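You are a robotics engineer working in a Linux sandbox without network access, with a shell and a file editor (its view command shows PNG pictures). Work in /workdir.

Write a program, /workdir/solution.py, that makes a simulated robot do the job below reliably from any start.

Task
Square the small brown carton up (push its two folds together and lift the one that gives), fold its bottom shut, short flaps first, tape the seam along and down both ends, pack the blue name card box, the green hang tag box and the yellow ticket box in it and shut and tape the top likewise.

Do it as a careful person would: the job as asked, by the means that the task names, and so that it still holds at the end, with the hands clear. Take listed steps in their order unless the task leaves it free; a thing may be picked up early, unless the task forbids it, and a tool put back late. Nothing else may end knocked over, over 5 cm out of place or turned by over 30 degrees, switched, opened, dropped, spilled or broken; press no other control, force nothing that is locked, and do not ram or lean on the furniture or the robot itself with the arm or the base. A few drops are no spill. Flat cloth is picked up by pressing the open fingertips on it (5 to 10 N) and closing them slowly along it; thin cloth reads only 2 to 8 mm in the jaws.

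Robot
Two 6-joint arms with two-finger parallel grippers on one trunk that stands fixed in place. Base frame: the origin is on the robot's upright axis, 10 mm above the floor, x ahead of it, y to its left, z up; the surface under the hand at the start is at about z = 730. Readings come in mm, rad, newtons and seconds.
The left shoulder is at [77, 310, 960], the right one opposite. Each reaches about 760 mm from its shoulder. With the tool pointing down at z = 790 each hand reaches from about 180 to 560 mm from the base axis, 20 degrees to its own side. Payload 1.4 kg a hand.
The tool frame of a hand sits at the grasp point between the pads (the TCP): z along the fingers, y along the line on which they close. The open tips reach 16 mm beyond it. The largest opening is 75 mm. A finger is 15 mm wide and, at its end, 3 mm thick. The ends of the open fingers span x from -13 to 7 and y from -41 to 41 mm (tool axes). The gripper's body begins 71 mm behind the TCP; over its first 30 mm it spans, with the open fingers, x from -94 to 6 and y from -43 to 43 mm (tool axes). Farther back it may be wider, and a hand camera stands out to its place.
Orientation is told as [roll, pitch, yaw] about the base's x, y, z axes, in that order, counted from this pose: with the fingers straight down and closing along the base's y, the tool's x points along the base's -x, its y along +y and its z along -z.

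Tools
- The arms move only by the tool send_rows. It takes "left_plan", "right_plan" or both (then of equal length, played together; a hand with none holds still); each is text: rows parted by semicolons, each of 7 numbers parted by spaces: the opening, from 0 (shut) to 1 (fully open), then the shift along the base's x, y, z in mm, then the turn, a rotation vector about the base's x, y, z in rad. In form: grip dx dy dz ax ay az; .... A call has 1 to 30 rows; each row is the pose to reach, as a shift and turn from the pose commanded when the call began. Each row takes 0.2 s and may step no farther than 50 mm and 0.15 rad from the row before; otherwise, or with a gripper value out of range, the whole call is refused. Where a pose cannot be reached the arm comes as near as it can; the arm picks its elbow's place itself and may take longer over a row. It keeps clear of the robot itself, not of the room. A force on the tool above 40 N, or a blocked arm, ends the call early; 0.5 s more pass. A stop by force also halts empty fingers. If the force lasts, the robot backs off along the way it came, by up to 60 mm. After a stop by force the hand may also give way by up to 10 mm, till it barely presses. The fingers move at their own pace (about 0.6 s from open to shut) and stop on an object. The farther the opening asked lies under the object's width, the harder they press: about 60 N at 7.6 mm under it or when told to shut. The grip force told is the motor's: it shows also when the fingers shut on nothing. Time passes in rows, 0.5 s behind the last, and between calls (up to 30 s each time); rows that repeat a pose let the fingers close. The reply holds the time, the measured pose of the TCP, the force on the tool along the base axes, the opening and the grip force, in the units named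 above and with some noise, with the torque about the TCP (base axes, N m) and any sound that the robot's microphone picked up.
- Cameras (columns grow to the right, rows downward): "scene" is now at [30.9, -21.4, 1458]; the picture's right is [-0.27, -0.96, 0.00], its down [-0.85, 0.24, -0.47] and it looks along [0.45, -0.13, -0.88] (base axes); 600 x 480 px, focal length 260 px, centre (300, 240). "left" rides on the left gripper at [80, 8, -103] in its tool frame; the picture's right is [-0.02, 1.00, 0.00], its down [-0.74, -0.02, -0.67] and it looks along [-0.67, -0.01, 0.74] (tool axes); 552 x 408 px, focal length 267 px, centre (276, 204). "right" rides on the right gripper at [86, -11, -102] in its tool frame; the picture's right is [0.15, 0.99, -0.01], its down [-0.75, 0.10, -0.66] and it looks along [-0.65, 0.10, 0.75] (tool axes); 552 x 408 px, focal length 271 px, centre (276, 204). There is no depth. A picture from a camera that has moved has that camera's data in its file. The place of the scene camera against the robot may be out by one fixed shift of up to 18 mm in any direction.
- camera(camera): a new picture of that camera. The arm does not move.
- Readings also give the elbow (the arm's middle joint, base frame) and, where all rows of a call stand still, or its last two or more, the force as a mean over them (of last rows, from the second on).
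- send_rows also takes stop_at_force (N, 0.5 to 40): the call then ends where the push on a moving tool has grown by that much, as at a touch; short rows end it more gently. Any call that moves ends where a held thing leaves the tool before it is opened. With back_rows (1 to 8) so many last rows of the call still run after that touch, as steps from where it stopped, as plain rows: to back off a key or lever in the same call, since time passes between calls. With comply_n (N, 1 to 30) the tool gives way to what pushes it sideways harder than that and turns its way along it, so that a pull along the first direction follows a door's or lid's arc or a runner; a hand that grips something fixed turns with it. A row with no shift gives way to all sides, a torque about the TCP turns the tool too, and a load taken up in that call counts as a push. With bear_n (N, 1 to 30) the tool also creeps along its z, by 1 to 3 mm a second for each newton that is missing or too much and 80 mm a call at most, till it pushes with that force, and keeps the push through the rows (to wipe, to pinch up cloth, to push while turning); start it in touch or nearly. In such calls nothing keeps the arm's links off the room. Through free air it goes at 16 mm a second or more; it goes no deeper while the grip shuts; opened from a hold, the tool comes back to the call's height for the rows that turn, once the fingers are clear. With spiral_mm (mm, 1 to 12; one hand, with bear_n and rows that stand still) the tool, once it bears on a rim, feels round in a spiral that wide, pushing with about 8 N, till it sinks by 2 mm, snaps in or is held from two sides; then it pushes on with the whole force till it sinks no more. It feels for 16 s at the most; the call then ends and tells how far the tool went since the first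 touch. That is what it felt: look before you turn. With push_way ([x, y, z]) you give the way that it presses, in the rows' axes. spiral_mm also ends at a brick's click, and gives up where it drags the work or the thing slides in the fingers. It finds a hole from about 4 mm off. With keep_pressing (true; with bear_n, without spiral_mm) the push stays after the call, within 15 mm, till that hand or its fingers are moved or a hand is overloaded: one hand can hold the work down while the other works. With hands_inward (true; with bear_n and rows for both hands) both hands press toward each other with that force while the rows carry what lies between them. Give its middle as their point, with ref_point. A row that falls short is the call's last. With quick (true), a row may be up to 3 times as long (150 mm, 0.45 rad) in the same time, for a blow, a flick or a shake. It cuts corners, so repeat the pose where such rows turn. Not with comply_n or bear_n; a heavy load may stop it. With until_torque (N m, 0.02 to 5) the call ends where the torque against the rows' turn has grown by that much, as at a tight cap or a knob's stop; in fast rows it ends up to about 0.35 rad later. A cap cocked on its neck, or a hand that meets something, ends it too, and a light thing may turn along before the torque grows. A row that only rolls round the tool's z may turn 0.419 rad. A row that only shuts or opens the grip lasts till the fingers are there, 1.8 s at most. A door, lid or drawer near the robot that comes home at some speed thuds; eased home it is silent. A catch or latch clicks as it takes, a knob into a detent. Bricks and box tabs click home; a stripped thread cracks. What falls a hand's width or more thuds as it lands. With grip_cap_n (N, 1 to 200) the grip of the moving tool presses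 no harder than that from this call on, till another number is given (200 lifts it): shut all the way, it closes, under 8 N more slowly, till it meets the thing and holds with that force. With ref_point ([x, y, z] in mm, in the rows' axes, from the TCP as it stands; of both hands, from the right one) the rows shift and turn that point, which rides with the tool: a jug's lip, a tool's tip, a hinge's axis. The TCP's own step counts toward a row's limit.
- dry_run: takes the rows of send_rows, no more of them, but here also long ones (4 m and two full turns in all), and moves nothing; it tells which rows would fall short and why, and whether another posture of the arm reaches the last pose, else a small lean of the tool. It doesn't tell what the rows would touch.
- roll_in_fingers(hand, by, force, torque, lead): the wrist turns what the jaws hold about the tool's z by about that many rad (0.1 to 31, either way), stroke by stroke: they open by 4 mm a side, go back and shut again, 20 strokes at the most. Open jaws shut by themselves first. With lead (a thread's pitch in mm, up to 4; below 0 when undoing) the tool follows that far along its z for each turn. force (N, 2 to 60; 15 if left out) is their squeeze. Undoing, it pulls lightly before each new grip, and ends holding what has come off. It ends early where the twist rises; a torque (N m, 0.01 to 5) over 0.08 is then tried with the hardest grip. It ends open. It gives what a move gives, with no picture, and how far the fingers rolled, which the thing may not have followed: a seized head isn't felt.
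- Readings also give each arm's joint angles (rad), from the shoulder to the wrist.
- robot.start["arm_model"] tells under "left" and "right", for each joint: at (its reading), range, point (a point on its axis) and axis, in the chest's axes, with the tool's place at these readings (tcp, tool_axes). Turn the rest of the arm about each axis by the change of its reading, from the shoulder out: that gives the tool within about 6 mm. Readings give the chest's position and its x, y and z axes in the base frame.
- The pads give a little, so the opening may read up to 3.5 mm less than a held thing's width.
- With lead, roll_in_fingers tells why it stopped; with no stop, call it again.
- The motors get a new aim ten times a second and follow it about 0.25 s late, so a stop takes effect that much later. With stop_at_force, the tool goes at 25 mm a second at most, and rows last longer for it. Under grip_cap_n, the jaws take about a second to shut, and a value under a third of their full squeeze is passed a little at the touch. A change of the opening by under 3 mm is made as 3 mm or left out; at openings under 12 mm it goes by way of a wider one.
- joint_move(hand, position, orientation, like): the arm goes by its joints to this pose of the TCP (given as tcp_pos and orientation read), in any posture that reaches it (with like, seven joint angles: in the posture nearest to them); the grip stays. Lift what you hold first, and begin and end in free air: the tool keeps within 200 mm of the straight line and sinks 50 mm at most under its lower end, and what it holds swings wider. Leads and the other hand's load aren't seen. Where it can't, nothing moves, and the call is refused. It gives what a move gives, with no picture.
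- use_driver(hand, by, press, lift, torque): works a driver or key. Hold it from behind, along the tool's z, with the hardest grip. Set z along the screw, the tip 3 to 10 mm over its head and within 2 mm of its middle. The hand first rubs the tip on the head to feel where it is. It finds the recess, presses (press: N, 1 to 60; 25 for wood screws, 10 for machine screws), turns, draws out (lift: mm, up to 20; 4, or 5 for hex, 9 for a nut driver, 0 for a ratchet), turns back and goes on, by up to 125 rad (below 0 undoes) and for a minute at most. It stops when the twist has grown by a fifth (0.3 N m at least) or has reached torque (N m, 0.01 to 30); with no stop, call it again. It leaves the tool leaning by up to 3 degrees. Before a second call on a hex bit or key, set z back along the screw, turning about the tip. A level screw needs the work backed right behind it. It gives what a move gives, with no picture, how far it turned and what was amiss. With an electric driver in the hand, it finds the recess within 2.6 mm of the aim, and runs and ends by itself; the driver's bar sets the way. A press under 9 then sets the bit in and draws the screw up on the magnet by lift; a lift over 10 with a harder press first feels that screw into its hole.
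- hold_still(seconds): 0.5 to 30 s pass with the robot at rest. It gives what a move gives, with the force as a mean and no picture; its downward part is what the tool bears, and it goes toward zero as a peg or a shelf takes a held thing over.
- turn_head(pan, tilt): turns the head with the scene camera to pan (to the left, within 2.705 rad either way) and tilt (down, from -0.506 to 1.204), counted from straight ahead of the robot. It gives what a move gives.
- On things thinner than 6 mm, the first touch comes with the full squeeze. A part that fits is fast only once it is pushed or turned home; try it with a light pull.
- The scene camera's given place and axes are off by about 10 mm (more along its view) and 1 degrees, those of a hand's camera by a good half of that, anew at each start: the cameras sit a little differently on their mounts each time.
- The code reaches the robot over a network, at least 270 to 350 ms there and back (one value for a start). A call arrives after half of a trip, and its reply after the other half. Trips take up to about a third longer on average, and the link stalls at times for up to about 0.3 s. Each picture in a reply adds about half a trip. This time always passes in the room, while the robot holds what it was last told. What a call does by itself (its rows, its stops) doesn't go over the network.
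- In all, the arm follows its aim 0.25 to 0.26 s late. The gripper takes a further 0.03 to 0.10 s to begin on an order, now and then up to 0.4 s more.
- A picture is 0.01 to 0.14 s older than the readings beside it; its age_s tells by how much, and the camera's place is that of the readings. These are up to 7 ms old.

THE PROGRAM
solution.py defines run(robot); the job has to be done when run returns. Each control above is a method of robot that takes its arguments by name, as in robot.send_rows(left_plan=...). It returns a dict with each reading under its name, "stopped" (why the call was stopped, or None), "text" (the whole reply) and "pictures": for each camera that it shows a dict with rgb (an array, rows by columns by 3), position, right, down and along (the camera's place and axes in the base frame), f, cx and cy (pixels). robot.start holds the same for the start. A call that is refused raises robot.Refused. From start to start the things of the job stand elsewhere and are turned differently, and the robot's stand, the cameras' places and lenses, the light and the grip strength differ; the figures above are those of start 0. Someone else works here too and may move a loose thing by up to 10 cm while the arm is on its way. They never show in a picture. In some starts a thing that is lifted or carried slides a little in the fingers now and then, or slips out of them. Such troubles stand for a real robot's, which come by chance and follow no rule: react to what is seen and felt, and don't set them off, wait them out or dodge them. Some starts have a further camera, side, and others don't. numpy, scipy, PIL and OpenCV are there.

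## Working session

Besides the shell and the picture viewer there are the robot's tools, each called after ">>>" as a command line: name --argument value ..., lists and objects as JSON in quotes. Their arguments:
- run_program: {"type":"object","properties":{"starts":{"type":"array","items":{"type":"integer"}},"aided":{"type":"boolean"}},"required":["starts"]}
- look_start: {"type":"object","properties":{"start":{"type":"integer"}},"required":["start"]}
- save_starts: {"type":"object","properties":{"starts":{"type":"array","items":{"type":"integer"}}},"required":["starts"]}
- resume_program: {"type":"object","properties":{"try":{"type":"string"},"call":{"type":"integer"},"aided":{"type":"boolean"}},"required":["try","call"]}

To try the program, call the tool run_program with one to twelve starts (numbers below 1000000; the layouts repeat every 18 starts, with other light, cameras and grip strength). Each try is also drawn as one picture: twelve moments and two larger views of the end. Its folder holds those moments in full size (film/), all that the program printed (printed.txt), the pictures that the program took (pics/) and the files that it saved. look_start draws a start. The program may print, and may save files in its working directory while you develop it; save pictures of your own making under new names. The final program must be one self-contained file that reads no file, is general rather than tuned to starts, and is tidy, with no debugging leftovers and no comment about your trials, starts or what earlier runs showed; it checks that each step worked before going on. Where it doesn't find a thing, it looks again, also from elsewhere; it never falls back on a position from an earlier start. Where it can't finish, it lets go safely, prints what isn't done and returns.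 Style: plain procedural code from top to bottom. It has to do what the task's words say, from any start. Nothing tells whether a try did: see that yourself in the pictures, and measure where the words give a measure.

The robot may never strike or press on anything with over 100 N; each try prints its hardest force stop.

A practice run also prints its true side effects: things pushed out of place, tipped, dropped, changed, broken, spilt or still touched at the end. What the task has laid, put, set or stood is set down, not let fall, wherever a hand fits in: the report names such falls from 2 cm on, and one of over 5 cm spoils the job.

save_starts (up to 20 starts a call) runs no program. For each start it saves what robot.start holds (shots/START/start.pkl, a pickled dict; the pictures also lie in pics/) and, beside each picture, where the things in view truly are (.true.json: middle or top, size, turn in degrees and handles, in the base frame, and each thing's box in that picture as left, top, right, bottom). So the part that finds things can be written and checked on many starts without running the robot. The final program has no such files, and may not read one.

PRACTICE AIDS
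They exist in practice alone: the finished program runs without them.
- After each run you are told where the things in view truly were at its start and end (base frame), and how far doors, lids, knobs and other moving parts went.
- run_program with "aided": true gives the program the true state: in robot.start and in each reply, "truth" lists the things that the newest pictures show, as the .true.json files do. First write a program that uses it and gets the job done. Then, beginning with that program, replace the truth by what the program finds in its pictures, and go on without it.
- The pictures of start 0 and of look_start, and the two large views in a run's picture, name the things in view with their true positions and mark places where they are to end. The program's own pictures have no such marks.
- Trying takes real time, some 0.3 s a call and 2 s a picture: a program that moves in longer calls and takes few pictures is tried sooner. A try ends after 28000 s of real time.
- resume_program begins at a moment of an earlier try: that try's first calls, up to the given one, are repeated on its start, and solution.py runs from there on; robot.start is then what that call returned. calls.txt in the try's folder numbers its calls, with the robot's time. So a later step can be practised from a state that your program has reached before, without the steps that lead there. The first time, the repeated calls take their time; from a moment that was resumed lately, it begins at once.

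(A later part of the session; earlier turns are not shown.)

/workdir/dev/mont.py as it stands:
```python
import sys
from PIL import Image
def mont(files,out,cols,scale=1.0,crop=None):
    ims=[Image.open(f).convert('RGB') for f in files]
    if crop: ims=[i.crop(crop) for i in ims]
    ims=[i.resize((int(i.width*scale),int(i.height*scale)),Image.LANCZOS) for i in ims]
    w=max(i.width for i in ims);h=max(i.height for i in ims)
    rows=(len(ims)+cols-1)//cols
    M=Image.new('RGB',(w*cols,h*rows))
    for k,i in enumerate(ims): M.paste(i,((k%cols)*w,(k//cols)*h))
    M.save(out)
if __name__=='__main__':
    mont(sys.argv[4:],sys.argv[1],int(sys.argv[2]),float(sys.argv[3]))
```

```bash
cd /workdir && cat src/h_fold.py src/i_tape.py
```

```text
# ---------------------------------------------------------------- folding the flaps

CREASE = 380.0  # N mm that fold a long flap
HOLDING_FORCE = 19


def upper_end():
    return BOTTOM if S.carton.stance[2, 2] > 0 else TOP


def on_flap(k, angle, radius):
    """The place on an upper flap's outer face at this distance from its hinge, and the way that shuts it."""
    wall = panels(S.carton)[3 * k]
    inward, c, s = wall.R[:, 1], np.cos(angle * DEG), np.sin(angle * DEG)
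    hinge, way = wall.middle + wall.half[2] * Z + BOARD / 2 * inward, c * inward - s * Z
    return hinge + radius * (c * Z + s * inward) - BOARD * way, way


def set_flaps(ks, angle):
    keep_carton(with_flaps(S.carton, upper_end(), ks, angle))


def pad_on_flap(k, angle, radius, R, opening, face):
    """The fingers astride an upper flap, one pad bending it from its outer (1) or inner (-1) face."""
    place, way = on_flap(k, angle, radius)
    finger = -face * np.sign(R[:, 1] @ on_flap(k, 0, 0)[1])
    force = min(1, abs(angle) / 15) * CREASE * (WIDTH / LENGTH if k % 2 else 1) / radius
    return aim(place + BOARD * (face < 0) * way, R, opening, face * force * way, TIP + finger * opening / 2 * Y)


def come_astride(paths):
    ready = {hand: changed(path[0], -8 * unit(path[1].push)) for hand, path in paths.items()}
    travel(**{hand: changed(ready[hand], 45 * Z) for hand in HANDS})
    check_carton()
    settle(*HANDS, within=3)
    move(10, **ready)


def push_through(paths, most=12):
    """Takes the hands through their goals in step; a hand that lags pushes harder.

    Tells whether they got through, and still feel the flaps at the end."""
    extra = dict.fromkeys(paths, 0.0)
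    for stage in zip(*paths.values()):
        stage = dict(zip(paths, stage))
        for attempt in range(5):
            move(6, **{hand: changed(goal, push=goal.push + extra[hand] * unit(goal.push)) for hand, goal in stage.items()})
            lags = {hand: (goal.place - where(hand, goal.point)) @ unit(goal.push) for hand, goal in stage.items()}
            for hand, lag in lags.items():
                force = np.linalg.norm(stage[hand].push)
                extra[hand] = np.clip(extra[hand] + 0.13 * lag, -force, most - force)
            if max(lags.values()) < 5:
                break
        if max(lags.values()) > 14:
            return False
    return all(extra[hand] > -0.85 * np.linalg.norm(goal.push) for hand, goal in stage.items())


def spread_long_flaps():
    """A long flap that leans inward stands in the short ones' way. Both hands bend the long flaps a little outward."""
    leftward = heading(wrap(S.carton.yaw - np.pi / 2, np.pi) + np.pi / 2)
    paths = {hand: [pad_on_flap(k, angle, 52, tool_axes(-Z - 0.7 * SIDE[hand] * leftward, SIDE[hand] * leftward), 40, -1)
                    for angle in (0, -10, -18, -25)] for hand, k in zip(HANDS, (facing(X), facing(-X)))}
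    come_astride({hand: [changed(path[0], -12 * unit(path[1].push)), path[1]] for hand, path in paths.items()})
    push_through({hand: path[1:] for hand, path in paths.items()})
    move(10, **{hand: [path[0], changed(path[0], 50 * Z)] for hand, path in paths.items()})


def push_short_flaps():
    """Both hands fold the short flaps at once, and far past level, as the card springs back."""
    keep_carton(carton_with(S.carton, shear=np.pi / 2))
    u, ks = heading(wrap(S.carton.yaw + np.pi / 2, np.pi) - np.pi / 2), [facing(Y), facing(-Y)]

    def pushing(hand, k, angle):
        radius, tilt = np.interp(angle, [90, 165], [50, 46]), np.interp(angle, [110, 165], [18, 6])
        return pad_on_flap(k, angle, radius, leaning(SIDE[hand] * u, tilt, 20), np.interp(angle, [90, 120], [28, 12]), 1)

    paths = {hand: [pushing(hand, k, angle) for angle in range(0, 166, 15)] for hand, k in zip(HANDS, ks)}
    come_astride(paths)
    if not push_through({hand: path[1:-1] for hand, path in paths.items()}):
        back_off(*HANDS, up=110)
        return False
    move(6, **{hand: path[-1] for hand, path in paths.items()})
    move(10, **{hand: [changed(goal, push=NONE) for goal in paths[hand][:5:-1]]
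                + [changed(paths[hand][6], 85 * Z - SIDE[hand] * 50 * u, push=NONE)] for hand in HANDS})
    set_flaps(ks, 88)
    return True


def fold_short_flaps():
    for attempt in range(3):
        bring_carton(S.folding, S.carton.stance)
        folded = push_short_flaps()
        locate_carton([S.carton], shear=0.04)
        if folded:
            return
        spread_long_flaps()
        locate_carton([S.carton], shear=0.04)
    raise Failed("the short flaps do not fold")


def flap_angle(k):
    return S.carton.flaps[upper_end(), k] / DEG


def bend_long_flap(k):
    """The left fingers pinch a long flap and bend it halfway. They bear down on the carton, or it would tip."""
    inward, ahead = on_flap(k, 0, 0)[1], heading(wrap(S.carton.yaw, np.pi))

    def holding(slant, angle, radius=49, opening=0, down=0, aside=0):
        place, way = on_flap(k, angle, radius)
        out = np.cos(angle * DEG) * Z + np.sin(angle * DEG) * inward
        return aim(place + BOARD / 2 * way, tool_axes(np.sin(slant * DEG) * ahead - np.cos(slant * DEG) * out, -ahead),
                   opening, aside * inward - down * Z)

    stages = [(0, 100, 40), (0,), (0, 49, 0, 8, 1), (16, 49, 0, 10, 2.5), (32, 49, 0, 10, 2.5), (47, 49, 0, 10, 2.5),
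              (28, 49, 0, 4, 1), (24,), (24, 100, 30)]
    over, grip, *path, away = easiest("left", ([holding(s, *stage) for stage in stages] for s in (30, 38, 45)), "carton")
    travel(left=over)
    check_carton()
    settle("left", within=3)
    move(10, left=changed(grip, opening=over.opening))
    move(options=dict(grip_cap_n=FLAP_GRIP), left=[grip] * 6)
    if holds_flap("left") and move(10, left=path):
        set_flaps([k], 24)
    open_fingers("left", away.opening)
    move(12, left=away)
    locate_carton([S.carton], shear=0.03)


def pressing(place, inward, push=NONE):
    """The open fingers side by side on a long flap."""
    return aim(place, tool_axes(inward - 0.78 * Z, -Z), 60, push, TIP + 3 * X)


def press_long_flaps():
    """Both hands press the bent long flaps shut, each against the other."""
    paths = {hand: [] for hand in HANDS}
    for hand, angle in product(HANDS, (15, 26, 40, 52, 65, 78, 90)):
        k = facing(SIDE[hand] * Y)
        radius = np.interp(angle, [26, 90], [57, 49])
        place, way = on_flap(k, angle, radius)
        push = (angle > 30) * (CREASE / radius * way + 1.5 * unit(on_flap(k, angle, 0)[0] - place) * (angle < 60))
        paths[hand].append(pressing(place, on_flap(k, 0, 0)[1], push))
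    travel(**{hand: changed(path[0], -25 * path[0].R[:, 2]) for hand, path in paths.items()})
    check_carton()
    move(10, **{hand: path[0] for hand, path in paths.items()})
    settle(*HANDS, within=3)
    move(6, **{hand: path[1] for hand, path in paths.items()})
    push_through({hand: path[2:] for hand, path in paths.items()})
    move(10, **{hand: [changed(S.arm[hand].goal, push=NONE), changed(path[3], push=NONE), path[0]]
                for hand, path in paths.items()})
    guesses = [with_flaps(S.carton, upper_end(), [0, 2], np.array(pair)) for pair in product((49, 24, 0), repeat=2)]
    keep_carton(guesses[0])
    locate_carton(guesses, shear=0.03)


def crease_long_flaps():
    """Folds the long flaps shut. They spring back about halfway."""
    for attempt in range(8):
        bring_carton(S.taping[upper_end()], S.carton.stance, 2.2 if attempt else 1)
        k = min(facing(-Y), facing(Y), key=flap_angle)
        if flap_angle(k) > 40:
            return
        if flap_angle(k) > 20:
            press_long_flaps()
        else:
            bend_long_flap(k)
    raise Failed("the long flaps do not fold")


def fork(middle, yaw, swivel, span, force):
    """The left fingertips on either side of the seam, the hand leaning back from the far end."""
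    lean = heading(yaw - swivel)
    return aim(middle - 35 * heading(yaw), tool_axes(lean - 1.2 * Z, -lean), min(OPEN, span / np.cos(swivel)), -force * Z)


def hold_long_flaps():
    """The left fingers, one on each long flap, press both shut and stay there."""
    k, yaw = facing(Y), wrap(S.carton.yaw, np.pi)
    across, path = heading(yaw + np.pi / 2), []
    for angle in (45, 55, 65, 75, 83, 90):
        place = on_flap(k, angle, 51)[0]
        aside = (place - S.carton.place) @ across
        path.append(fork(place - aside * across, yaw, S.taping[upper_end()].swivel, 2 * aside,
                         np.interp(angle, [45, 65, 90], [0.1, 11, 16])))
    travel(left=changed(path[0], 45 * Z, push=NONE))
    check_carton()
    settle("left", within=2)
    if not push_through({"left": path}, most=22):
        raise Failed("the long flaps do not shut")
    move(left=changed(path[-1], place=where("left"), push=-HOLDING_FORCE * Z))
    set_flaps([k, facing(-Y)], 90)

# ---------------------------------------------------------------- handling the tape gun

GUN_GRIP, GUN_WEIGHT, GUN_MIDDLE = 200, 4.5, np.array([15.0, -8, 0])
GUN_BALLS = np.array([*([x, -17, 0, 16] for x in range(-140, -20, 25)), [100, -35, 0, 32], [135, -45, 0, 28],
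                      *(np.r_[ROLL + 27 * heading(k * np.pi / 3), 32] for k in range(6))])
# Grips on the handle: how far along it, the fingers' tilt toward the roll, and the camera's side.
TAPING_GRIP = (-52, 12, 1)
CARRYING_GRIPS = [(-72, tilt, -1) for tilt in (10, 22, 34, 44)] + [TAPING_GRIP]


def gun_grasp(values, grip):
    (place, R), (along, tilt, side) = gun_lying(values), grip
    return aim(place + R @ [along, HANDLE.middle[1], -2],
               tool_axes(np.sin(tilt * DEG) * R[:, 0] - np.cos(tilt * DEG) * Z, side * R[:, 0]), 60, point=-6 * X)


def gun_in_hand(grip):
    """The roller's place and the gun's axes in the tool's frame."""
    grasp, (place, R) = gun_grasp(NONE, grip), gun_lying(NONE)
    return Record(grip=grip, roller=grasp.point + (place + ROLLER - grasp.place) @ grasp.R, axes=grasp.R.T @ R)


def grip_margin(values, grip):
    grasp = gun_grasp(values, grip)
    return reach_margin("right", [grasp, changed(grasp, 70 * Z)]) / DEG


def pick_gun(grip):
    """Lifts the gun and tells whether the hand has it."""
    travel(right=changed(gun_grasp(S.gun, grip), 70 * Z))
    if not still_there("tape gun"):
        return False
    grasp = gun_grasp(S.gun, grip)
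    move(10, right=changed(grasp, 45 * Z))
    settle("right", within=2)
    move(10, right=grasp)
    settle("right", within=2)
    del S.things["tape gun"]
    S.held = gun_in_hand(grip)
    S.lifted.add("tape gun")
    place, R = gun_lying(S.gun)
    return take_up("right", GUN_GRIP, GUN_WEIGHT, place + R @ GUN_MIDDLE, place + GUN_BALLS[:, :3] @ R.T, GUN_BALLS[:, 3])


def put_gun(values):
    set_down("right", gun_grasp(values, S.held.grip))
    keep_gun(values)


def ready_place():
    """A place and turn, near the gun's own, in which it can be taken for taping."""
    solids = obstacles("tape gun") + [floor_area(S.folding.place, S.folding.yaw, -300, 300, -140, 140)]
    grip = max(CARRYING_GRIPS, key=lambda grip: min(10, grip_margin(S.gun, grip)))

    def score(values):
        place, R = gun_lying(values)
        shape = np.c_[place + GUN_BALLS[:, :3] @ R.T, GUN_BALLS[:, 3]]
        room = [grip_margin(values, TAPING_GRIP) - 14, grip_margin(values, grip) - 12, gap_to(shape, solids) - 30,
                inland(shape[2:]).min() - 35]
        return 10 * np.minimum(room, 0).sum() - np.linalg.norm((values - S.gun) * [1, 1, 120])

    return best_by_trial(score, [250, -700, -2.6], [600, -330, 1.8])


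def swing_gun(yaw):
    """Turns the lying gun round its roll toward this yaw: the shut fingertips push the handle sideways."""
    place, R = gun_lying(S.gun)
    angle, pivot = np.clip(wrap(yaw - S.gun[2]), -55 * DEG, 55 * DEG), place + R @ ROLL
    outward = unit((pivot - [60, -300, 0]) * [1, 1, 0])

    def stroke(tilt, roll):
        beside = place + R @ [-90, HANDLE.middle[1] + np.sign(angle) * (30 + 14 * np.tan(tilt)), -3] - pivot
        axes = tool_axes(np.sin(tilt) * outward - np.cos(tilt) * Z, -outward) @ turn(roll * Z)
        return [aim(pivot + turn(part * (angle + 0.15 * np.sign(angle)) * Z) @ beside + up * Z, axes)
                for part, up in ((0, 60), (0, 0), (0.33, 0), (0.67, 0), (1, 0), (0.9, 60))]

    start, *rest = easiest("right", (stroke(tilt * DEG, roll * DEG) for tilt in (0, 20, 35, 45, 50, 55) for roll in (0, 35, -35)),
                           "tape gun")
    travel(right=start)
    settle("right", within=2)
    move(8, right=rest)
    keep_gun(np.r_[(pivot - turn(angle * Z) @ R @ ROLL)[:2], S.gun[2] + angle])


def shift_gun(values):
    """Lays the gun in another place; if it cannot be gripped as it lies, its handle is turned toward the arm instead."""
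    grip = max(CARRYING_GRIPS, key=lambda grip: min(10, grip_margin(S.gun, grip), grip_margin(values, grip)))
    if grip_margin(S.gun, grip) < 4:
        swing_gun(bearing(S.gun[:2] - [60, -300]))
    elif pick_gun(grip):
        put_gun(values)


def take_gun():
    """Takes the gun for taping; where it lies the wrong way for that, it is first turned on the table."""
    for attempt in range(8):
        look_over("tape gun")
        S.gun_home = S.gun_home if "tape gun" in S.lifted else S.gun
        if grip_margin(S.gun, TAPING_GRIP) < 5:
            shift_gun(ready_place())
        elif pick_gun(TAPING_GRIP):
            return
    raise Failed("the tape gun cannot be picked up")


def put_gun_back():
    """Lays the gun where it was first gripped, and turns it as it lay in the beginning."""
    for attempt in range(6):
        look_over("tape gun")
        if np.linalg.norm((S.gun - S.gun_home)[:2]) < 22 and abs(wrap(S.gun[2] - S.gun_home[2])) < 9 * DEG:
            if abs(wrap(S.gun[2] - S.gun_yaw)) > 20 * DEG:
                swing_gun(S.gun_yaw)
            return park(*HANDS)
        shift_gun(S.gun_home)
    raise Failed("the tape gun is not back in its place")


def roller_at(place, way, pitch, push=NONE):
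    """The gun's roller at this place, the handle leading along the way and raised by pitch."""
    x = -np.cos(pitch * DEG) * way - np.sin(pitch * DEG) * Z
    z = cross(Z, way)
    return aim(place, np.column_stack([x, cross(z, x), z]) @ S.held.axes.T, 0, push, S.held.roller)


# ---------------------------------------------------------------- taping

# The roller's track is measured from the seam's middle: along the top, round the stepped edge and down the end wall.
EDGE_RADIUS = 6.5
TRACK_RADIUS = EDGE_RADIUS + ROLLER_RADIUS
TOP_END = LENGTH / 2 + BOARD - EDGE_RADIUS
END = TOP_END + np.pi / 2 * TRACK_RADIUS - EDGE_RADIUS  # END + d lies d below the top
ROLLING_FORCE = 6.5
ROLLER_GIVE = 0.8  # mm for each N by which the pressed roller reads deeper than it is
SEAM_HEIGHT = 165, 98  # over the table, with the bottom up and with the top up


def on_track(track, force=0.0, gap=0.0, steeper=0):
    top, way = S.seam.top, S.seam.way
    angle = np.clip((abs(track) - TOP_END) / TRACK_RADIUS, 0, np.pi / 2)
    out = np.cos(angle) * Z + np.sign(track) * np.sin(angle) * way
    core = top + np.clip(track, -TOP_END, TOP_END) * way - max(EDGE_RADIUS, abs(track) - END) * Z
    pitch = np.interp(track, [-END - 30, -END, -90, -40, TOP_END, END + 30, END + 57], [83, 72, 73, 79, 38, 38, 43])
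    return roller_at(core + (TRACK_RADIUS + gap - ROLLER_GIVE * force) * out, way, pitch + steeper, -force * out)


def roll(*tracks, force=ROLLING_FORCE, gap=0.0):
    """Gives what was heard on the way: tape rips off the roll as it is laid, and snaps where a strip ends."""
    S.heard = ""
    for track in tracks:
        move(6, right=on_track(track, force, gap))
        if not carries("right"):
            raise Failed("the tape gun has slipped out of the hand")
        settle("right", within=2.5, rounds=2)
    return S.heard


def press_on(track):
    """Sets the roller on the carton and gives what was heard. The touch tells where the face is."""
    heard = roll(track, force=0, gap=5)
    for force in (2, ROLLING_FORCE):
        heard += roll(track, force=force)
        goal = S.arm["right"].goal
        S.seam.top = S.seam.top + goal.push * ((where("right", goal.point) - goal.place) @ goal.push) / force ** 2
    return heard


def hop(start, end):
    """Pressing, the soft arm would shoot over an edge. So the roller goes round it free."""
    S.heard = ""
    tracks = np.linspace(start, end, 2 + int(abs(end - start) / 8))[1:]
    move(6, right=[on_track(start)] + [on_track(track, gap=8) for track in tracks])
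    return S.heard


def land(start, end):
    """Takes the strip round an edge, and tells whether it goes on there unbroken."""
    heard = hop(start, end) + press_on(end)
    for more in (0, 3, 6, 9):
        if "rip" not in heard:
            heard += roll(end + more, force=ROLLING_FORCE + 1)
    return "rip" in heard and "snap" not in heard


def roller_depth():
    return S.seam.top[2] - where("right", S.held.roller)[2]


def up_far_end(force):
    """Begins a strip halfway down the far end, and creeps up till it is heard to lie to the edge. Gives the track there."""
    heard, begun, rips = press_on(-END - 54), None, 0
    for track in -END - np.arange(50, 9, -3.5):
        heard += roll(track, force=force)
        if "snap" in heard or "rip" in heard and begun is None:
            begun, rips = roller_depth(), 0
        rips += heard.split("snap")[-1].count("rip")
        if "rip" in heard and roller_depth() < 35 and (rips > 2 or begun - roller_depth() > 15):
            break
        heard = ""
    return track


def creep(tracks):
    """Rolls on till more tape is heard to be laid, and gives the track there."""
    return next((track for track in tracks if "rip" in roll(track)), tracks[-1])


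def steadying(gun_goals):
    """The left fingertips on the taped seam, clear of the right arm as it goes through its goals."""
    right_arm = np.vstack([laden_at("right", goal) for goal in gun_goals])
    solids = obstacles("carton")

    def goal(v):
        return aim(S.seam.top + v[0] * S.seam.way, chain("left", [-0.5, 0, np.pi / 2, *v[1:]])[1], 20)

    def score(v):
        goals = [goal(v), changed(goal(v), 40 * Z)]
        shape = np.vstack([shape_at("left", g)[:-2] for g in goals])
        return min(gap_between(shape, right_arm), gap_to(shape[:28], solids), 4 * reach_margin("left", goals) / DEG,
                   -800 * goals[0].R[2, 2] - 740)

    return goal(best_by_trial(score, [-40, 0.6, -0.9, -2], [10, 2, 0.9, 2]))


def cut_tape(track):
    """Tilts the gun till its blade meets the wall."""
    S.heard = ""
    for steeper in range(6, 31, 4):
        move(6, right=on_track(track, 6, 0.45 * max(0, steeper - 8), steeper))
        if "snap" in S.heard:
            move(8, right=[changed(S.arm["right"].goal, push=NONE), on_track(track, gap=25, steeper=steeper)])
            return
    raise Failed("the tape is not cut")


def tape_far_end():
    travel(22, right=on_track(-TOP_END - 5, gap=35, steeper=-6))
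    roll(-END, -END - 54, force=0, gap=10)
    for force in ROLLING_FORCE + np.array([0, 0.8, 1.5]):
        if land(up_far_end(force), -90):
            return
        hop(-90, -END - 54)
    raise Failed("the tape does not stick on the far end")


def tape_top(*tracks):
    for force in ROLLING_FORCE + np.array([0, 1.5, 3]):
        heard = roll(*tracks[1:], force=force)
        if "rip" in heard and "snap" not in heard:
            return
        hop(tracks[-1], tracks[0])
        press_on(tracks[0])
    raise Failed("the tape does not stick on the seam")


def tape_near_end():
    for attempt in range(3):
        if land(creep(np.arange(87, 108, 3.5)), END + 29):
            roll(END + 34)
            return cut_tape(creep(END + np.arange(39, 58, 3.5)))
        hop(END + 29, 70)
        press_on(70)
        roll(86)
    raise Failed("the tape does not stick on the near end")


def tape_seam():
    """Rolls the gun up the far end, along the seam and down the near end, while the left hand holds the flaps."""
    holding, way = changed(S.arm["left"].goal, push=NONE), -heading(wrap(S.carton.yaw, np.pi))
    S.seam = Record(top=S.carton.place + (S.table + SEAM_HEIGHT[upper_end()] - 1) * Z, way=way)
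    tape_far_end()
    tape_top(-90, -62, -41)
    move(12, left=[holding, changed(holding, 16 * Z + 14 * way), changed(holding, 30 * Z + 20 * way + 150 * cross(way, Z))])
    park("left")
    tape_top(-41, -10, 20, 50, 72)
    steady = steadying([on_track(track) for track in np.linspace(72, END + 57, 4)])
    travel(left=changed(steady, 40 * Z))
    settle("left", within=3)
    move(6, left=[steady, changed(steady, push=-HOLDING_FORCE * Z)])
    roll(82)
    tape_near_end()
    move(15, right=on_track(END - 8, gap=50, steeper=20))
    move(12, left=[steady, changed(steady, 60 * Z)])
    park("left")
    keep_carton(carton_with(S.carton, taped={*S.carton.taped, upper_end()}, shear=np.pi / 2))


def taped_share():
    """The share of the seam on which the scene camera sees tape."""
    along = heading(S.carton.yaw)
    points = np.array([[S.carton.place + (S.table + SEAM_HEIGHT[upper_end()]) * Z + x * along + y * cross(Z, along)
                        for y in (-4, 4)] for x in range(-100, 101, 10)])
    view = look("scene")
    return is_tape(colours(sample(view.rgb, project(view, points)).mean(1))).mean()


def shut_and_tape():
    bring_carton(S.taping[upper_end()], S.carton.stance, 2.2)
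    take_gun()
    hold_long_flaps()
    tape_seam()
    put_gun(S.gun)
    locate_carton([S.carton])
    if taped_share() < 0.7:
        raise Failed("no tape is seen on the seam")
```

```bash
cd /workdir && cat src/d_survey.py; cat dev/dbg.py | head -150
```

```text
# ---------------------------------------------------------------- looking round

def expect_room():
    """Till they are seen, the arms keep clear of where the table and its leaflet may be."""
    S.table, S.lifted = 740.0, set()
    S.things = {"leaflet": [block([720, -200, 870], np.eye(3), [200, 900, 270])]}


def turn_head(pan=-0.15):
    S.now = S.robot.turn_head(pan=pan, tilt=1.05)


def look_aside(pan):
    turn_head(pan)
    view = look("scene")
    turn_head()
    return view


def survey():
    """Finds the table and the flat carton, and calibrates arms and cameras on the carton."""
    park(*HANDS)
    turn_head()
    views = [look("scene")]
    find_table(views[0])
    carton = find_flat_carton(views[0]) or find_flat_carton(look_aside(0.3)) or find_flat_carton(look_aside(-0.6))
    if not carton:
        raise Failed("the flat carton is not found")
    carton = right_way_round(views, refit_carton(views, carton, radii=(8, 5, 3, 2))[0])
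    keep_carton(carton)
    for hand in HANDS:
        for goal in viewpoints(hand, carton.place + S.table * Z, 7):
            travel(**{hand: goal})
            views.append(look(hand))
        park(hand)
    check_carton()
    if calibrate(views, carton) < 0.25:
        raise Failed("the cameras do not agree")
    match_colours(views)
    for hand in HANDS:
        S.arm[hand].goal = aim(where(hand), true_pose(hand)[1], OPEN)
    find_table(look("scene"))
    look_round("tape gun", *BOX_COLOURS)
    look_over("tape gun")
    S.gun_yaw = S.gun[2]
    park("right")


def keep_gun(values):
    S.gun = values
    place, R = gun_lying(values)
    S.things["tape gun"] = [gun_parts(place, R)[0], block(place + R @ [25, 9, 0], R, [130, 106, 58]),
                       block(place + R @ [115, -32, 0], R, [80, 64, 58])]


def measure(view, name, rough):
    """Fits a box or the gun to the view, notes where it is, and tells whether it is there."""
    near, is_box = view.name in HANDS, name in BOX_COLOURS
    values, share, least = None, -1, 0.3
    if is_box and (near or name in S.lifted):
        least = 0.5 * near  # from afar, a box that may have fallen askew is known by its colour alone
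    if rough is not None:
        values, share = (refit_box if is_box else refit_gun)([view], rough, (14, 8, 5, 3, 2) if near else (5, 4, 3, 2))
    if share < least and near and is_box:
        values, share = fit_tumbled_box(view, name)
    if share < least or np.linalg.norm(values[:2] - S.carton.place[:2]) < 90:
        return False
    if not is_box:
        keep_gun(values)
    elif not near or in_sight(view, corners(box_at(values)), 0).mean() > 0.6:
        S.things[name] = [box_at(values)]
    else:
        return False
    return True


def find_roughly(view, name):
    return spot_box(view, name) if name in BOX_COLOURS else spot_gun(view)


def note(view, name):
    return measure(view, name, find_roughly(view, name))


def hand_for(name):
    return "left" if name in BOX_COLOURS else "right"


def views_from_near(name, place, count):
    """Pictures of a place from a hand's camera: steep and close ones, if the arms get there."""
    first, target = hand_for(name), np.r_[place[:2], S.table + 20]
    close = (200, 260) if name in BOX_COLOURS else (250, 310)
    for (ranges, slope), hand in product(((close, 52), ((230, 290, 350), 35)), (first, other(first))):
        goals = viewpoints(hand, target, count, ranges, slope * DEG, obstacles(name, *BOX_COLOURS)[1:])
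        for goal in goals[::-SIDE[hand]]:
            park(other(hand))
            travel(**{hand: goal})
            yield look(hand)
        if goals:
            return


def note_from_near(name, place):
    return place is not None and any(note(view, name) for view in views_from_near(name, place, 3))


def search(name):
    """Looks for a thing with the head turned to either side, then with a hand's camera."""
    if any(note(look_aside(pan), name) for pan in (0.4, -0.7)):
        return
    for x, y in ((240, 160), (330, 420), (560, 380), (580, 120), (560, -100), (330, -100)):
        for view in views_from_near(name, [x, y * SIDE[hand_for(name)]], 1):
            if note(view, name) or note_from_near(name, find_roughly(view, name)):
                return
    raise Failed(f"the {name} is not found")


def look_round(*names):
    park(*HANDS)
    view = look("scene")
    for name in [name for name in names if not note(view, name)]:
        search(name)


def look_over(name):
    """Measures a box or the gun from nearby, with a hand's camera. Tells whether that worked."""
    if name in S.things and note_from_near(name, S.things[name][0].middle):
        return True
    look_round(name)
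    return note_from_near(name, S.things[name][0].middle)


def still_there(name):
    """Measures a box or the gun once more from the hand over it, and tells whether it lies about as it did."""
    known = S.things[name][0]
    rough = np.r_[known.middle[:2], bearing(known.R[:, 0])] if name in BOX_COLOURS else S.gun
    if not measure(look(hand_for(name)), name, rough):
        return False
    now = S.things[name][0]
    return (np.linalg.norm(now.middle - known.middle) < 20 and abs(now.half[2] - known.half[2]) < 6
            and abs(now.R[:, 0] @ known.R[:, 1]) < 0.1)


def likeliest_carton(view, guesses, spread):
    rough = [drawn_to_card(view, guess, spread) for guess in guesses]
    return max(((*refit_carton([view], carton, spread), covered) for carton, covered in rough),
               key=lambda found: (2 + found[1]) * (found[2] - 2 * tape_mismatch(view, found[0])))[:2]


def locate_carton(guesses, **freedom):
    """With the arms out of the way, finds which of the guesses the carton is like, and where it is.

    If it is like none, the head turns and looks for it in any turn and on any face."""
    park(*HANDS)
    spread = leeway(**freedom)
    carton, share = likeliest_carton(look("scene"), [carton_with(guess, yaw=guess.yaw + change * DEG)
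                                                     for guess in guesses for change in (0, -25, 25)], spread)
    for pan in (0.15, -0.45):
        if share < 0.35:
            stances = (LYING, ON_END, BOTTOM_UP, TOP_UP) if guesses[0].shear > 0.5 else (LYING,)
            anyhow = [carton_with(guesses[0], yaw=yaw * DEG, stance=stance) for stance in stances for yaw in range(0, 360, 30)]
            carton, share = max((carton, share), likeliest_carton(look_aside(pan), anyhow, spread), key=lambda found: found[1])
    if share < 0.3:
        raise Failed("the carton is not found")
    keep_carton(carton)
    return carton


def check_carton():
    """Before the hands come down on the carton, it has to be still in its place."""
    carton, share = refit_carton([look("scene")], S.carton, leeway(shear=0.05))
    if share < 0.12 or np.linalg.norm(carton.place - S.carton.place) > 15:
        raise Failed("the carton has been moved")


def inspect_carton(hand):
    """Measures the carton more closely, with a hand's camera."""
    views = []
    for goal in viewpoints(hand, S.carton.place + (S.table + 100) * Z, 3, (270, 320), 50 * DEG):
        travel(**{hand: goal})
        views.append(look(hand))
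    keep_carton(refit_carton(views, S.carton, leeway(0.05, 0.03), (10, 6, 4, 3, 2))[0])
    return views

# ---- debug layer (development only)
import builtins, pickle, copy, sys, time as _time
np.set_printoptions(precision=2,suppress=True,linewidth=200)
_f=open('out.txt','w'); VERB=[0]; CALLS=[0]
import traceback
def print(*a):
    if a and str(a[0]).startswith('Trouble'):
        e=sys.exc_info()[1]; a=('TROUBLE',CALLS[0],repr(e),'<'.join('%s:%d'%(x.name,x.lineno) for x in traceback.extract_tb(e.__traceback__)[::-1] if x.name!='g'),' '.join(LINE)); LINE.clear(); save('trouble%d'%CALLS[0]); pic('scene')
    builtins.print(*a,file=_f,flush=True)
def I(v): return '['+' '.join('%.0f'%x for x in np.ravel(v))+']'
class Spy:
    def __init__(s,r): s.r=r; s.start=r.start; s.Refused=r.Refused; s.truth=r.start.get('truth')
    def __getattr__(s,n):
        def f(**k):
            try: o=getattr(s.r,n)(**k)
            except s.Refused as e: print('REFUSED',n,e); raise
            finally: CALLS[0]+=1
            s.truth=o.get('truth',s.truth)
            if n=='joint_move': print('RELAX',CALLS[0],k['hand'],caller())
            return o
        return f
def caller():
    f=sys._getframe(2); o=[]
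    while f and len(o)<2:
        if f.f_code.co_name not in('move','play','<module>','g','<genexpr>','relax','go'): o.append(f.f_code.co_name)
        f=f.f_back
    return '<'.join(o)
def things():
    T=S.robot.truth; return (T['things'] if isinstance(T,dict) else T) or []
def truth(name):
    for t in things():
        if t['name']==name: return t
def pic(c): return S.robot.camera(camera=c)['pictures'][c]
def state():
    o=[]
    for t in things():
        n=t['name']
        if 'now' in t and 'carton' in n:
            if abs(t['now'])>1.5 and n[-4:]=='flap' and not (abs(t['now']-90)<1.5 and 'bottom' in n and S.carton.taped): o.append(''.join(w[0] for w in n.split()[3:5])+'=%.0f'%t['now'])
            elif n.endswith('back wall'): o.append('sh=%.0f'%(180-t['now']))
            elif n.endswith('left wall'): o.append('sh=%.0f'%t['now'])
        elif n=='small brown carton': o.append('C%s y%.0f t%.0f'%(I(t['centre']),t['yaw'],t['tilt']))
    return ' '.join(sorted(set(o)))
def angles(tag='',*cams):
    for c in cams if S.robot.truth else (): pic(c)
    print('##',CALLS[0],tag,state())
def hook(name,after=None,before=None):
    f=globals()[name]
    def g(*a,**k):
        if before: before(*a,**k)
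        r=f(*a,**k)
        if after: after(r,*a,**k)
        return r
    globals()[name]=g
def _(ok,paths,**o):
    ex=[l for l in S.last_text.split('\n') if not l.startswith(('left_','right_','time_s','chest','head','left joints','right joints')) and 'stops so far' not in l and l.strip('heard: ip,')]
    if not ok or ex: print('NOTE',CALLS[0],caller(),[x.replace('approached as far as the arm can','').replace('the commanded pose is now the measured one','').replace('(the readings are from after the stop)','') for x in ex],*[I(joints_for(h,*S.arm[h].command)/DEG) for h in paths if not ok])
    for h,p in paths.items():
        g=p[-1]; m=[np.minimum(q-LOW,HIGH-q) for q in (posture(h,x)-S.arm[h].offset for x in p)]; m=np.min(m,0)
        if m.min()<0.01: print('LIMIT',CALLS[0],caller(),h,I(m/DEG))
        if VERB[0]: print('  ',CALLS[0],h[0],I(g.place),'err',(where(h,g.point)-g.place).round(1),'F',I(felt(h)))
hook('play',_)
def save(tag):
    pickle.dump({k:v for k,v in vars(S).items() if k not in('robot',)}|{'calls':CALLS[0]},open('state_%s.pkl'%tag,'wb'))
def restore(robot,blob):
    import base64,zlib
    D=[pickle.loads(zlib.decompress(base64.b64decode(b))) for b in blob]; t=robot.hold_still(seconds=0.5)['time_s'] if len(D)>1 else 0
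    d=min(D,key=lambda d: abs(t-2-d['now']['time_s'])); CALLS[0]+=d.pop('calls'); vars(S).update(d); S.robot=robot; S.heard=""
    [vars(c).setdefault('cast',1) for c in S.camera.values()]; vars(S).setdefault('lifted',{'tape gun'} if getattr(S,'gun_moved',0) else set()); vars(S).setdefault('maybe_table',(S.inland>0)|(S.inland>-60)&(MAP[...,0]<225)); vars(S).setdefault('gun_yaw',getattr(S,'gun_home',S.gun)[2]); [vars(a).setdefault('unsure',False) for a in S.arm.values()]
    if isinstance(getattr(S,'taping',0),Record): S.taping.swivel=0; S.taping=[S.taping,choose_taping_place(98)]
def steps(first=None,last=99):
    for i,(n,f) in list(enumerate(STEPS))[getattr(S,'step',0) if first is None else first:last+1]:
        S.step=i; save('%02d'%i); print('STEP',i,n,'call',CALLS[0],'t',S.now['time_s'],'cpu %.0f'%_time.process_time())
        if not carry_out(n,f): raise Failed(n)
    S.step=i+1; save('%02d'%S.step); print('DONE','call',CALLS[0],'t',S.now['time_s'])
def run(robot):
    import traceback
    robot=Spy(robot); _s=robot.send_rows
    def send_rows(**k): o=_s(**k); S.last_text=o['text']; return o
    robot.send_rows=send_rows
    try:
        if 'BLOB' in globals(): restore(robot,BLOB)
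        else: wake(robot); learn_cameras(); expect_room()
        main(robot)
    except Exception as e:
        print('FAILED',CALLS[0],repr(e),'<'.join('%s:%d'%(x.name,x.lineno) for x in traceback.extract_tb(e.__traceback__)[::-1] if x.name!='g')); save('crash')
        for c in ('scene','left','right'): pic(c)
        angles('crash '+' '.join(LINE))
_easiest=easiest
def easiest(hand,plans,*t):
    plans=list(plans); p=_easiest(hand,plans,*t); e=ease(hand,p,obstacles(*t))
    if e<8: print('   easiest',caller(),hand,'%.0f'%e)
    return p
def snap(tag,v,c):
    im=cv2.resize(v.rgb.astype(np.uint8),None,fx=2,fy=2,interpolation=cv2.INTER_CUBIC)
    for s in panels(c):
        for p in project(v,corners(s)): cv2.circle(im,tuple(np.round(p*2+.5).astype(int)),1,(255,0,0),-1)
    x,y=(2*project(v,c.place+(S.table+100)*Z)).astype(int)
    cv2.imwrite('see_%03d_%s.png'%(CALLS[0],tag),im[max(0,y-170):y+170,max(0,x-220):x+220,::-1])
SEEN={}
hook('look',lambda v,n: SEEN.__setitem__(n,v))
def stance_name(c): return [n for n in ('LYING','BOTTOM_UP','ON_END','TOP_UP') if np.allclose(globals()[n],c.stance)]
def _(c,*a,**k):
    print('SEE',CALLS[0],*stance_name(c),I(c.place[:2]),'yaw %.0f sh %.0f'%(c.yaw/DEG,c.shear/DEG),'%.2f'%refit_carton([SEEN['scene']],c,radii=(2,))[1],I(c.flaps[upper_end()]/DEG) if 'flaps' in k else '','|',state()); snap('c',SEEN['scene'],c)
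hook('locate_carton',_)
hook('inspect_carton',lambda v,h: print('INSPECT',I(S.carton.place[:2]),I(carton_values(S.carton)[2:]/DEG),'|',state(),inside()))
def inside():
    c=truth('small brown carton inside')
    if not c: return ''
    a=heading(wrap(c['yaw']*DEG+np.pi/2,np.pi)); A=np.c_[a,cross(Z,a),Z]; o=np.array(c.get('centre',c.get('top')))
    return ' '.join('%s%s y%.0f t%.0f'%(n[0],I((t['centre']-o)@A),wrap(t['yaw']-c['yaw'],180),t['tilt']) for n in BOX_COLOURS for t in [truth(n)] if t and n not in S.things)
SHARE=[0]
hook('fit',lambda r,*a,**k: SHARE.__setitem__(0,r[1]))
def _(ok,v,n,rough):
    t=truth(n); k=S.things.get(n); p,y=(S.gun[:2],S.gun[2]) if ok and n=='tape gun' else (k[0].middle[:2],bearing(k[0].R[:,0])) if ok else (rough[:2],rough[2]) if rough is not None else (np.zeros(2),0)
    t=t or truth('red '+n)
    if v.name!='scene' or not ok: print('  meas',CALLS[0],v.name[0],n.split()[0],'ok' if ok else 'NO','%.2f'%SHARE[0],I(p),'%.0f'%(y/DEG),*(['off',I(p-t['centre'][:2]),'%.0f'%wrap(y/DEG-t['yaw'],180),'t%.0f'%t['tilt']] if t else []))
hook('measure',_)
hook('calibrate',lambda r,*a: print('CAL %.2f'%r,'table %.1f'%S.table,*[I(S.arm[h].offset/DEG*10)+I(S.arm[h].shift) for h in HANDS]))
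hook('choose_taping_place',lambda s,h: print('T',I(s.place[:2]),I([s.yaw/DEG,s.swivel/DEG])))
hook('drag_box',before=lambda n,s: print('DRAG',CALLS[0],n,I(S.things[n][0].middle[:2]),I(s.middle[:2])))
hook('take_box',lambda r,n,g: print('TAKE',CALLS[0],n.split()[0],r,S.now['left_width']))
hook('pick_gun',lambda r,g: (print('GUN',CALLS[0],g,S.now['right_width']),save('gun%d'%S.step)))
hook('seen_inside',lambda r,v,n: print('INSIDE',n,r))
for _n in ('search','sweep_box','swing_gun','spread_long_flaps','tip_on_end','raise_fold','carry_carton','bend_long_flap'): hook(_n,before=lambda *a,n=_n: print(n.upper(),CALLS[0]))
def _(r,paths,**k): angles('pushed %s %s'%(r,' '.join(I(where(h,S.arm[h].goal.point)-S.arm[h].goal.place)+I(felt(h)) for h in paths)),'scene')
hook('push_through',_)
hook('hold_long_flaps',lambda r: save('held%d'%S.step))
def felt(hand):
    """force that the tip exerts, from joint deflection (friction not removed)"""
    q=read_joints(hand); L=chain(hand,q); tau=(joints_for(hand,*S.arm[hand].command)-q)*STIFFNESS; p=L[0]+L[1]@S.arm[hand].goal.point
    J=np.array([torques(L,e,p) for e in np.eye(3)]).T; w=1/((FRICTION+LOAD_FRICTION*np.abs(own_weight(L)))*STIFFNESS)
    return np.linalg.lstsq(J*w[:,None],tau*w,rcond=None)[0]
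def gun_slip():
    t=truth('red tape gun'); p,R=true_pose('right')
    return I((t['centre']-(p+R@(S.held.roller-S.held.axes@ROLLER)))) if t else ''
LINE=[]
def rep(tag):
    A=np.column_stack([S.seam.way,cross(Z,S.seam.way),Z]); o=S.carton.place+(S.table+SEAM_HEIGHT[upper_end()])*Z
    LINE.append(tag+','.join('%.0f'%x for x in ((where('right',S.held.roller)-o)@A)[::2])+S.heard.replace('heard: ','').replace(', ','').replace('rip','R').replace('snap','S'))
def flush(tag): print('  '+tag,CALLS[0],' '.join(LINE),'|',state(),gun_slip()); LINE.clear()
hook('roll',lambda r,*t,**k: k.get('force',6)>0 and rep('f' if k.get('force',6)<3 else ''))
hook('cut_tape',lambda r,t: flush('cut'))
hook('land',lambda r,*a: flush('land %s'%r)); hook('tape_top',lambda r,*a: flush('top'))
hook('shut_and_tape',lambda r: S.robot.truth and ends()); STEPS=[(n,globals().get(getattr(f,'__name__',''),f)) for n,f in STEPS]
def ends():
    c=S.carton; u=heading(wrap(c.yaw,np.pi)); h=165 if upper_end()==BOTTOM else 98; ims=[]
    for sgn in (1,-1):
        t=c.place+sgn*113*u+(S.table+h-20)*Z; solids=obstacles(); oa=laden_at('right')
```

```bash
cd /workdir && grep -A40 "STEP 13" runs/100_start90/out.txt | cut -c1-220 | head -60
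```

```text
STEP 13 folding the long top flaps call 462 t 1178.2 cpu 50
CARRY_CARTON 462
SEE 472 TOP_UP [429 55] yaw 170 sh 89 0.74  | C[445 131 777] y-10 t90
BEND_LONG_FLAP 472
SEE 482 TOP_UP [428 57] yaw 170 sh 90 0.67  | C[443 132 777] y-10 t90
BEND_LONG_FLAP 482
SEE 492 TOP_UP [427 52] yaw 172 sh 89 0.53  | C[441 128 777] y-9 t90 ft=20
## 506 pushed True [-1 1 -4][0 -1 -7] [-6 -2 -1][1 2 -10] C[441 128 777] y-9 t90 bt=90 ft=89 lt=90 rt=90 sh=88
SEE 510 TOP_UP [430 52] yaw 171 sh 86 0.66  | C[441 128 777] y-9 t90
BEND_LONG_FLAP 510
SEE 518 TOP_UP [430 52] yaw 171 sh 86 0.66  | C[441 128 777] y-9 t90
BEND_LONG_FLAP 518
SEE 526 TOP_UP [430 52] yaw 171 sh 86 0.66  | C[441 128 777] y-9 t90
BEND_LONG_FLAP 526
SEE 534 TOP_UP [430 52] yaw 171 sh 86 0.70  | C[441 128 777] y-9 t90
BEND_LONG_FLAP 534
SEE 542 TOP_UP [430 52] yaw 171 sh 85 0.68  | C[441 128 777] y-9 t90
BEND_LONG_FLAP 542
SEE 550 TOP_UP [430 52] yaw 171 sh 86 0.66  | C[441 128 777] y-9 t90
TROUBLE 550 Failed('the long flaps do not fold') crease_long_flaps:1921<carry_out:2391 
SEE 556 TOP_UP [430 52] yaw 171 sh 86 0.67  | C[441 128 777] y-9 t90
  meas 557 s blue NO 0.62 [0 0] 0 off [-435 -99] 9 t0
  meas 557 s green NO 0.62 [0 0] 0 off [-426 -24] 8 t0
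  meas 557 s yellow NO 0.62 [0 0] 0 off [-431 -49] -82 t0
BEND_LONG_FLAP 557
SEE 565 TOP_UP [430 52] yaw 171 sh 85 0.68  | C[441 128 777] y-9 t90
BEND_LONG_FLAP 565
SEE 573 TOP_UP [430 52] yaw 171 sh 87 0.65  | C[441 128 777] y-9 t90
BEND_LONG_FLAP 573
SEE 581 TOP_UP [430 52] yaw 171 sh 86 0.65  | C[441 128 777] y-9 t90
BEND_LONG_FLAP 581
SEE 589 TOP_UP [430 52] yaw 171 sh 86 0.65  | C[441 128 777] y-9 t90
BEND_LONG_FLAP 589
SEE 597 TOP_UP [430 52] yaw 171 sh 86 0.66  | C[441 128 777] y-9 t90
BEND_LONG_FLAP 597
SEE 605 TOP_UP [430 52] yaw 171 sh 86 0.63  | C[441 128 777] y-9 t90
BEND_LONG_FLAP 605
SEE 613 TOP_UP [430 52] yaw 171 sh 86 0.66  | C[441 128 777] y-9 t90
BEND_LONG_FLAP 613
SEE 621 TOP_UP [430 52] yaw 171 sh 86 0.68  | C[441 128 777] y-9 t90
TROUBLE 621 Failed('the long flaps do not fold') crease_long_flaps:1921<carry_out:2391 
```

```bash
cd /workdir && ls runs/100_start90 | head -80 | tr '\n' ' '; cat dev/show.sh; cat dev/off.py; grep -A12 "STEP 13" runs/100_start103/out.txt | cut -c1-220
```

```text
calls.txt ends_311.png film film.png out.txt pics printed.txt see_071_c.png see_080_c.png see_104_c.png see_115_c.png see_139_c.png see_149_c.png see_159_c.png see_169_c.png see_184_c.png see_304_c.png see_326_c.png see_337_c.png see_349_c.png see_462_c.png see_472_c.png see_482_c.png see_492_c.png see_510_c.png see_518_c.png see_526_c.png see_534_c.png see_542_c.png see_550_c.png see_556_c.png see_565_c.png see_573_c.png see_581_c.png see_589_c.png see_597_c.png see_605_c.png see_613_c.png see_621_c.png see_627_c.png see_636_c.png see_644_c.png see_652_c.png see_660_c.png see_668_c.png see_676_c.png see_684_c.png see_692_c.png see_698_c.png see_708_c.png see_716_c.png see_724_c.png see_732_c.png see_740_c.png see_748_c.png see_756_c.png see_764_c.png solution.py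 state_00.pkl state_01.pkl state_02.pkl state_03.pkl state_04.pkl state_05.pkl state_06.pkl state_07.pkl state_08.pkl state_09.pkl state_10.pkl state_11.pkl state_12.pkl state_13.pkl state_crash.pkl state_gun7.pkl state_held7.pkl state_trouble550.pkl state_trouble621.pkl state_trouble692.pkl state_trouble764.pkl #!/bin/bash
# usage: show.sh cols scale [glob] [skip] ; montage of the last run's pictures -> dev/m1.png
d=${RUN:-$(ls -d /workdir/runs/* | tail -1)}
python3 -c "
import sys,glob; sys.path.insert(0,'/workdir/dev')
from mont import mont
import os; os.system('rm -f /workdir/dev/m1.png'); mont(sorted(glob.glob('$d/pics/${3:-*}.png'))[${4:-3:}],'/workdir/dev/m1.png',$1,$2,${CROP:-(50,40,550,380)})"
"""offline helper: loads src parts into one namespace"""
import glob,pickle,json,sys
for f in sorted(glob.glob('/workdir/src/[a-y]_*.py')): exec(compile(open(f).read(),f,'exec'))
np.set_printoptions(precision=2,suppress=True,linewidth=200)
class Fake:
    def __init__(s,st): s.start=st
    def camera(s,camera): return s.start
def load_start(i):
    st=pickle.load(open(f'/workdir/shots/{i}/start.pkl','rb')); wake(Fake(st)); learn_cameras(); S.table=740; S.things={}
    T={}
    for f in glob.glob(f'/workdir/shots/{i}/pics/*.true.json'):
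        for t in json.load(open(f))['things']: T[t['name']]=t
    return T
def tile(ims,cols,out='/workdir/dev/m1.png',scale=1):
    ims=[cv2.resize(np.clip(i,0,255).astype(np.uint8),None,fx=scale,fy=scale,interpolation=cv2.INTER_AREA if scale<1 else cv2.INTER_CUBIC) for i in ims]
    ims=[i if i.ndim==3 else np.dstack([i]*3) for i in ims]
    h=max(i.shape[0] for i in ims); w=max(i.shape[1] for i in ims); M=np.zeros((h*((len(ims)+cols-1)//cols),w*cols,3),np.uint8)
    for k,i in enumerate(ims): M[k//cols*h:k//cols*h+i.shape[0],k%cols*w:k%cols*w+i.shape[1]]=i
    cv2.imwrite(out,M[...,::-1])
def draw(im,v,solids,col=(255,0,0),k=1):
    for s in solids:
        cv2.polylines(im,[cv2.convexHull(np.round(((project(v,corners(s))+0.5)*k-0.5)*16).astype(np.int32))],True,col,1,cv2.LINE_AA,4)
def load_views(d):
    load_start(0); V,T,S.camera=pickle.load(open(d+'/views.pkl','rb'))
    for _,v in V: v.rgb=v.rgb.astype(np.float32)
    return V,T
def load_state(f):
    load_start(0); d=pickle.load(open(f,'rb')); d.pop('calls'); vars(S).update(d)
    vars(S).setdefault('lifted',set())
    if 'inland' in d and 'maybe_table' not in d: S.maybe_table=(S.inland>0)|(S.inland>-60)&(MAP[...,0]<225)
    for c in S.camera.values(): vars(c).setdefault('cast',1)
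    for a in S.arm.values(): a.carried=np.reshape(a.carried,(-1,4))
    if hasattr(S,'carton'): vars(S.carton).setdefault('taped',())
    if hasattr(getattr(S,'carton',0),'turns'): S.carton.stance=turn((1-S.carton.turns)*np.pi/2*X); del S.carton.turns
def load_pic(f,name='scene',joints=None):
    j=json.load(open(f[:-4]+'.json')); j['rgb']=cv2.imread(f)[...,::-1]; return j
def view_of(f,name='scene'):
    p=load_pic(f); S.robot=Fake({'pictures':{name:p}}); v=look(name); v.arms=[np.zeros((1,4))]; return v
def hand_view(f):
    name='left' if 'left' in f else 'right'; p=load_pic(f); c=S.camera[name]; R=picture_axes(p)@c.axes.T; t=np.array(p['position'])-R@c.place
    v=view_of(f,name); v.joints=joints_for(name,t,R); v.arms=[balls(name,v.joints+S.arm[name].offset,75)]; return located(v)
def rectified(v,o,a,b,ra,rb,k=3):
    A,B=np.meshgrid(np.arange(*ra,1/k),np.arange(*rb,1/k)); im=np.clip(sample(v.rgb,project(v,o+A[...,None]*a+B[...,None]*b)),0,255).astype(np.uint8).copy()
    for x in range(int(np.ceil(ra[0]/10))*10,ra[1],10):
        u=int((x-ra[0])*k); cv2.line(im,(u,0),(u,8),(255,255,255))
        if x%20==0: cv2.putText(im,str(x),(u-10,20),0,0.35,(255,255,255))
    return im
STEP 13 folding the long top flaps call 534 t 1292.1 cpu 55
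CARRY_CARTON 534
SEE 545 TOP_UP [446 37] yaw 172 sh 90 0.63  | C[461 107 788] y-8 t90
BEND_LONG_FLAP 545
SEE 556 TOP_UP [444 40] yaw 173 sh 91 0.71  | C[458 110 788] y-7 t90
BEND_LONG_FLAP 556
SEE 566 TOP_UP [445 34] yaw 175 sh 91 0.68  | C[457 106 788] y-5 t90
## 578 pushed True [0 1 -6][-0 -0 -7] [-2 -0 -4][1 1 -9] C[457 106 788] y-5 t90 bt=90 ft=90 lt=90 rt=90 sh=88
SEE 582 TOP_UP [446 34] yaw 175 sh 86 0.66  | C[457 106 788] y-5 t90
BEND_LONG_FLAP 582
SEE 590 TOP_UP [445 34] yaw 174 sh 87 0.72  | C[457 106 788] y-5 t90
BEND_LONG_FLAP 590
SEE 598 TOP_UP [445 33] yaw 175 sh 87 0.72  | C[457 106 788] y-5 t90
```

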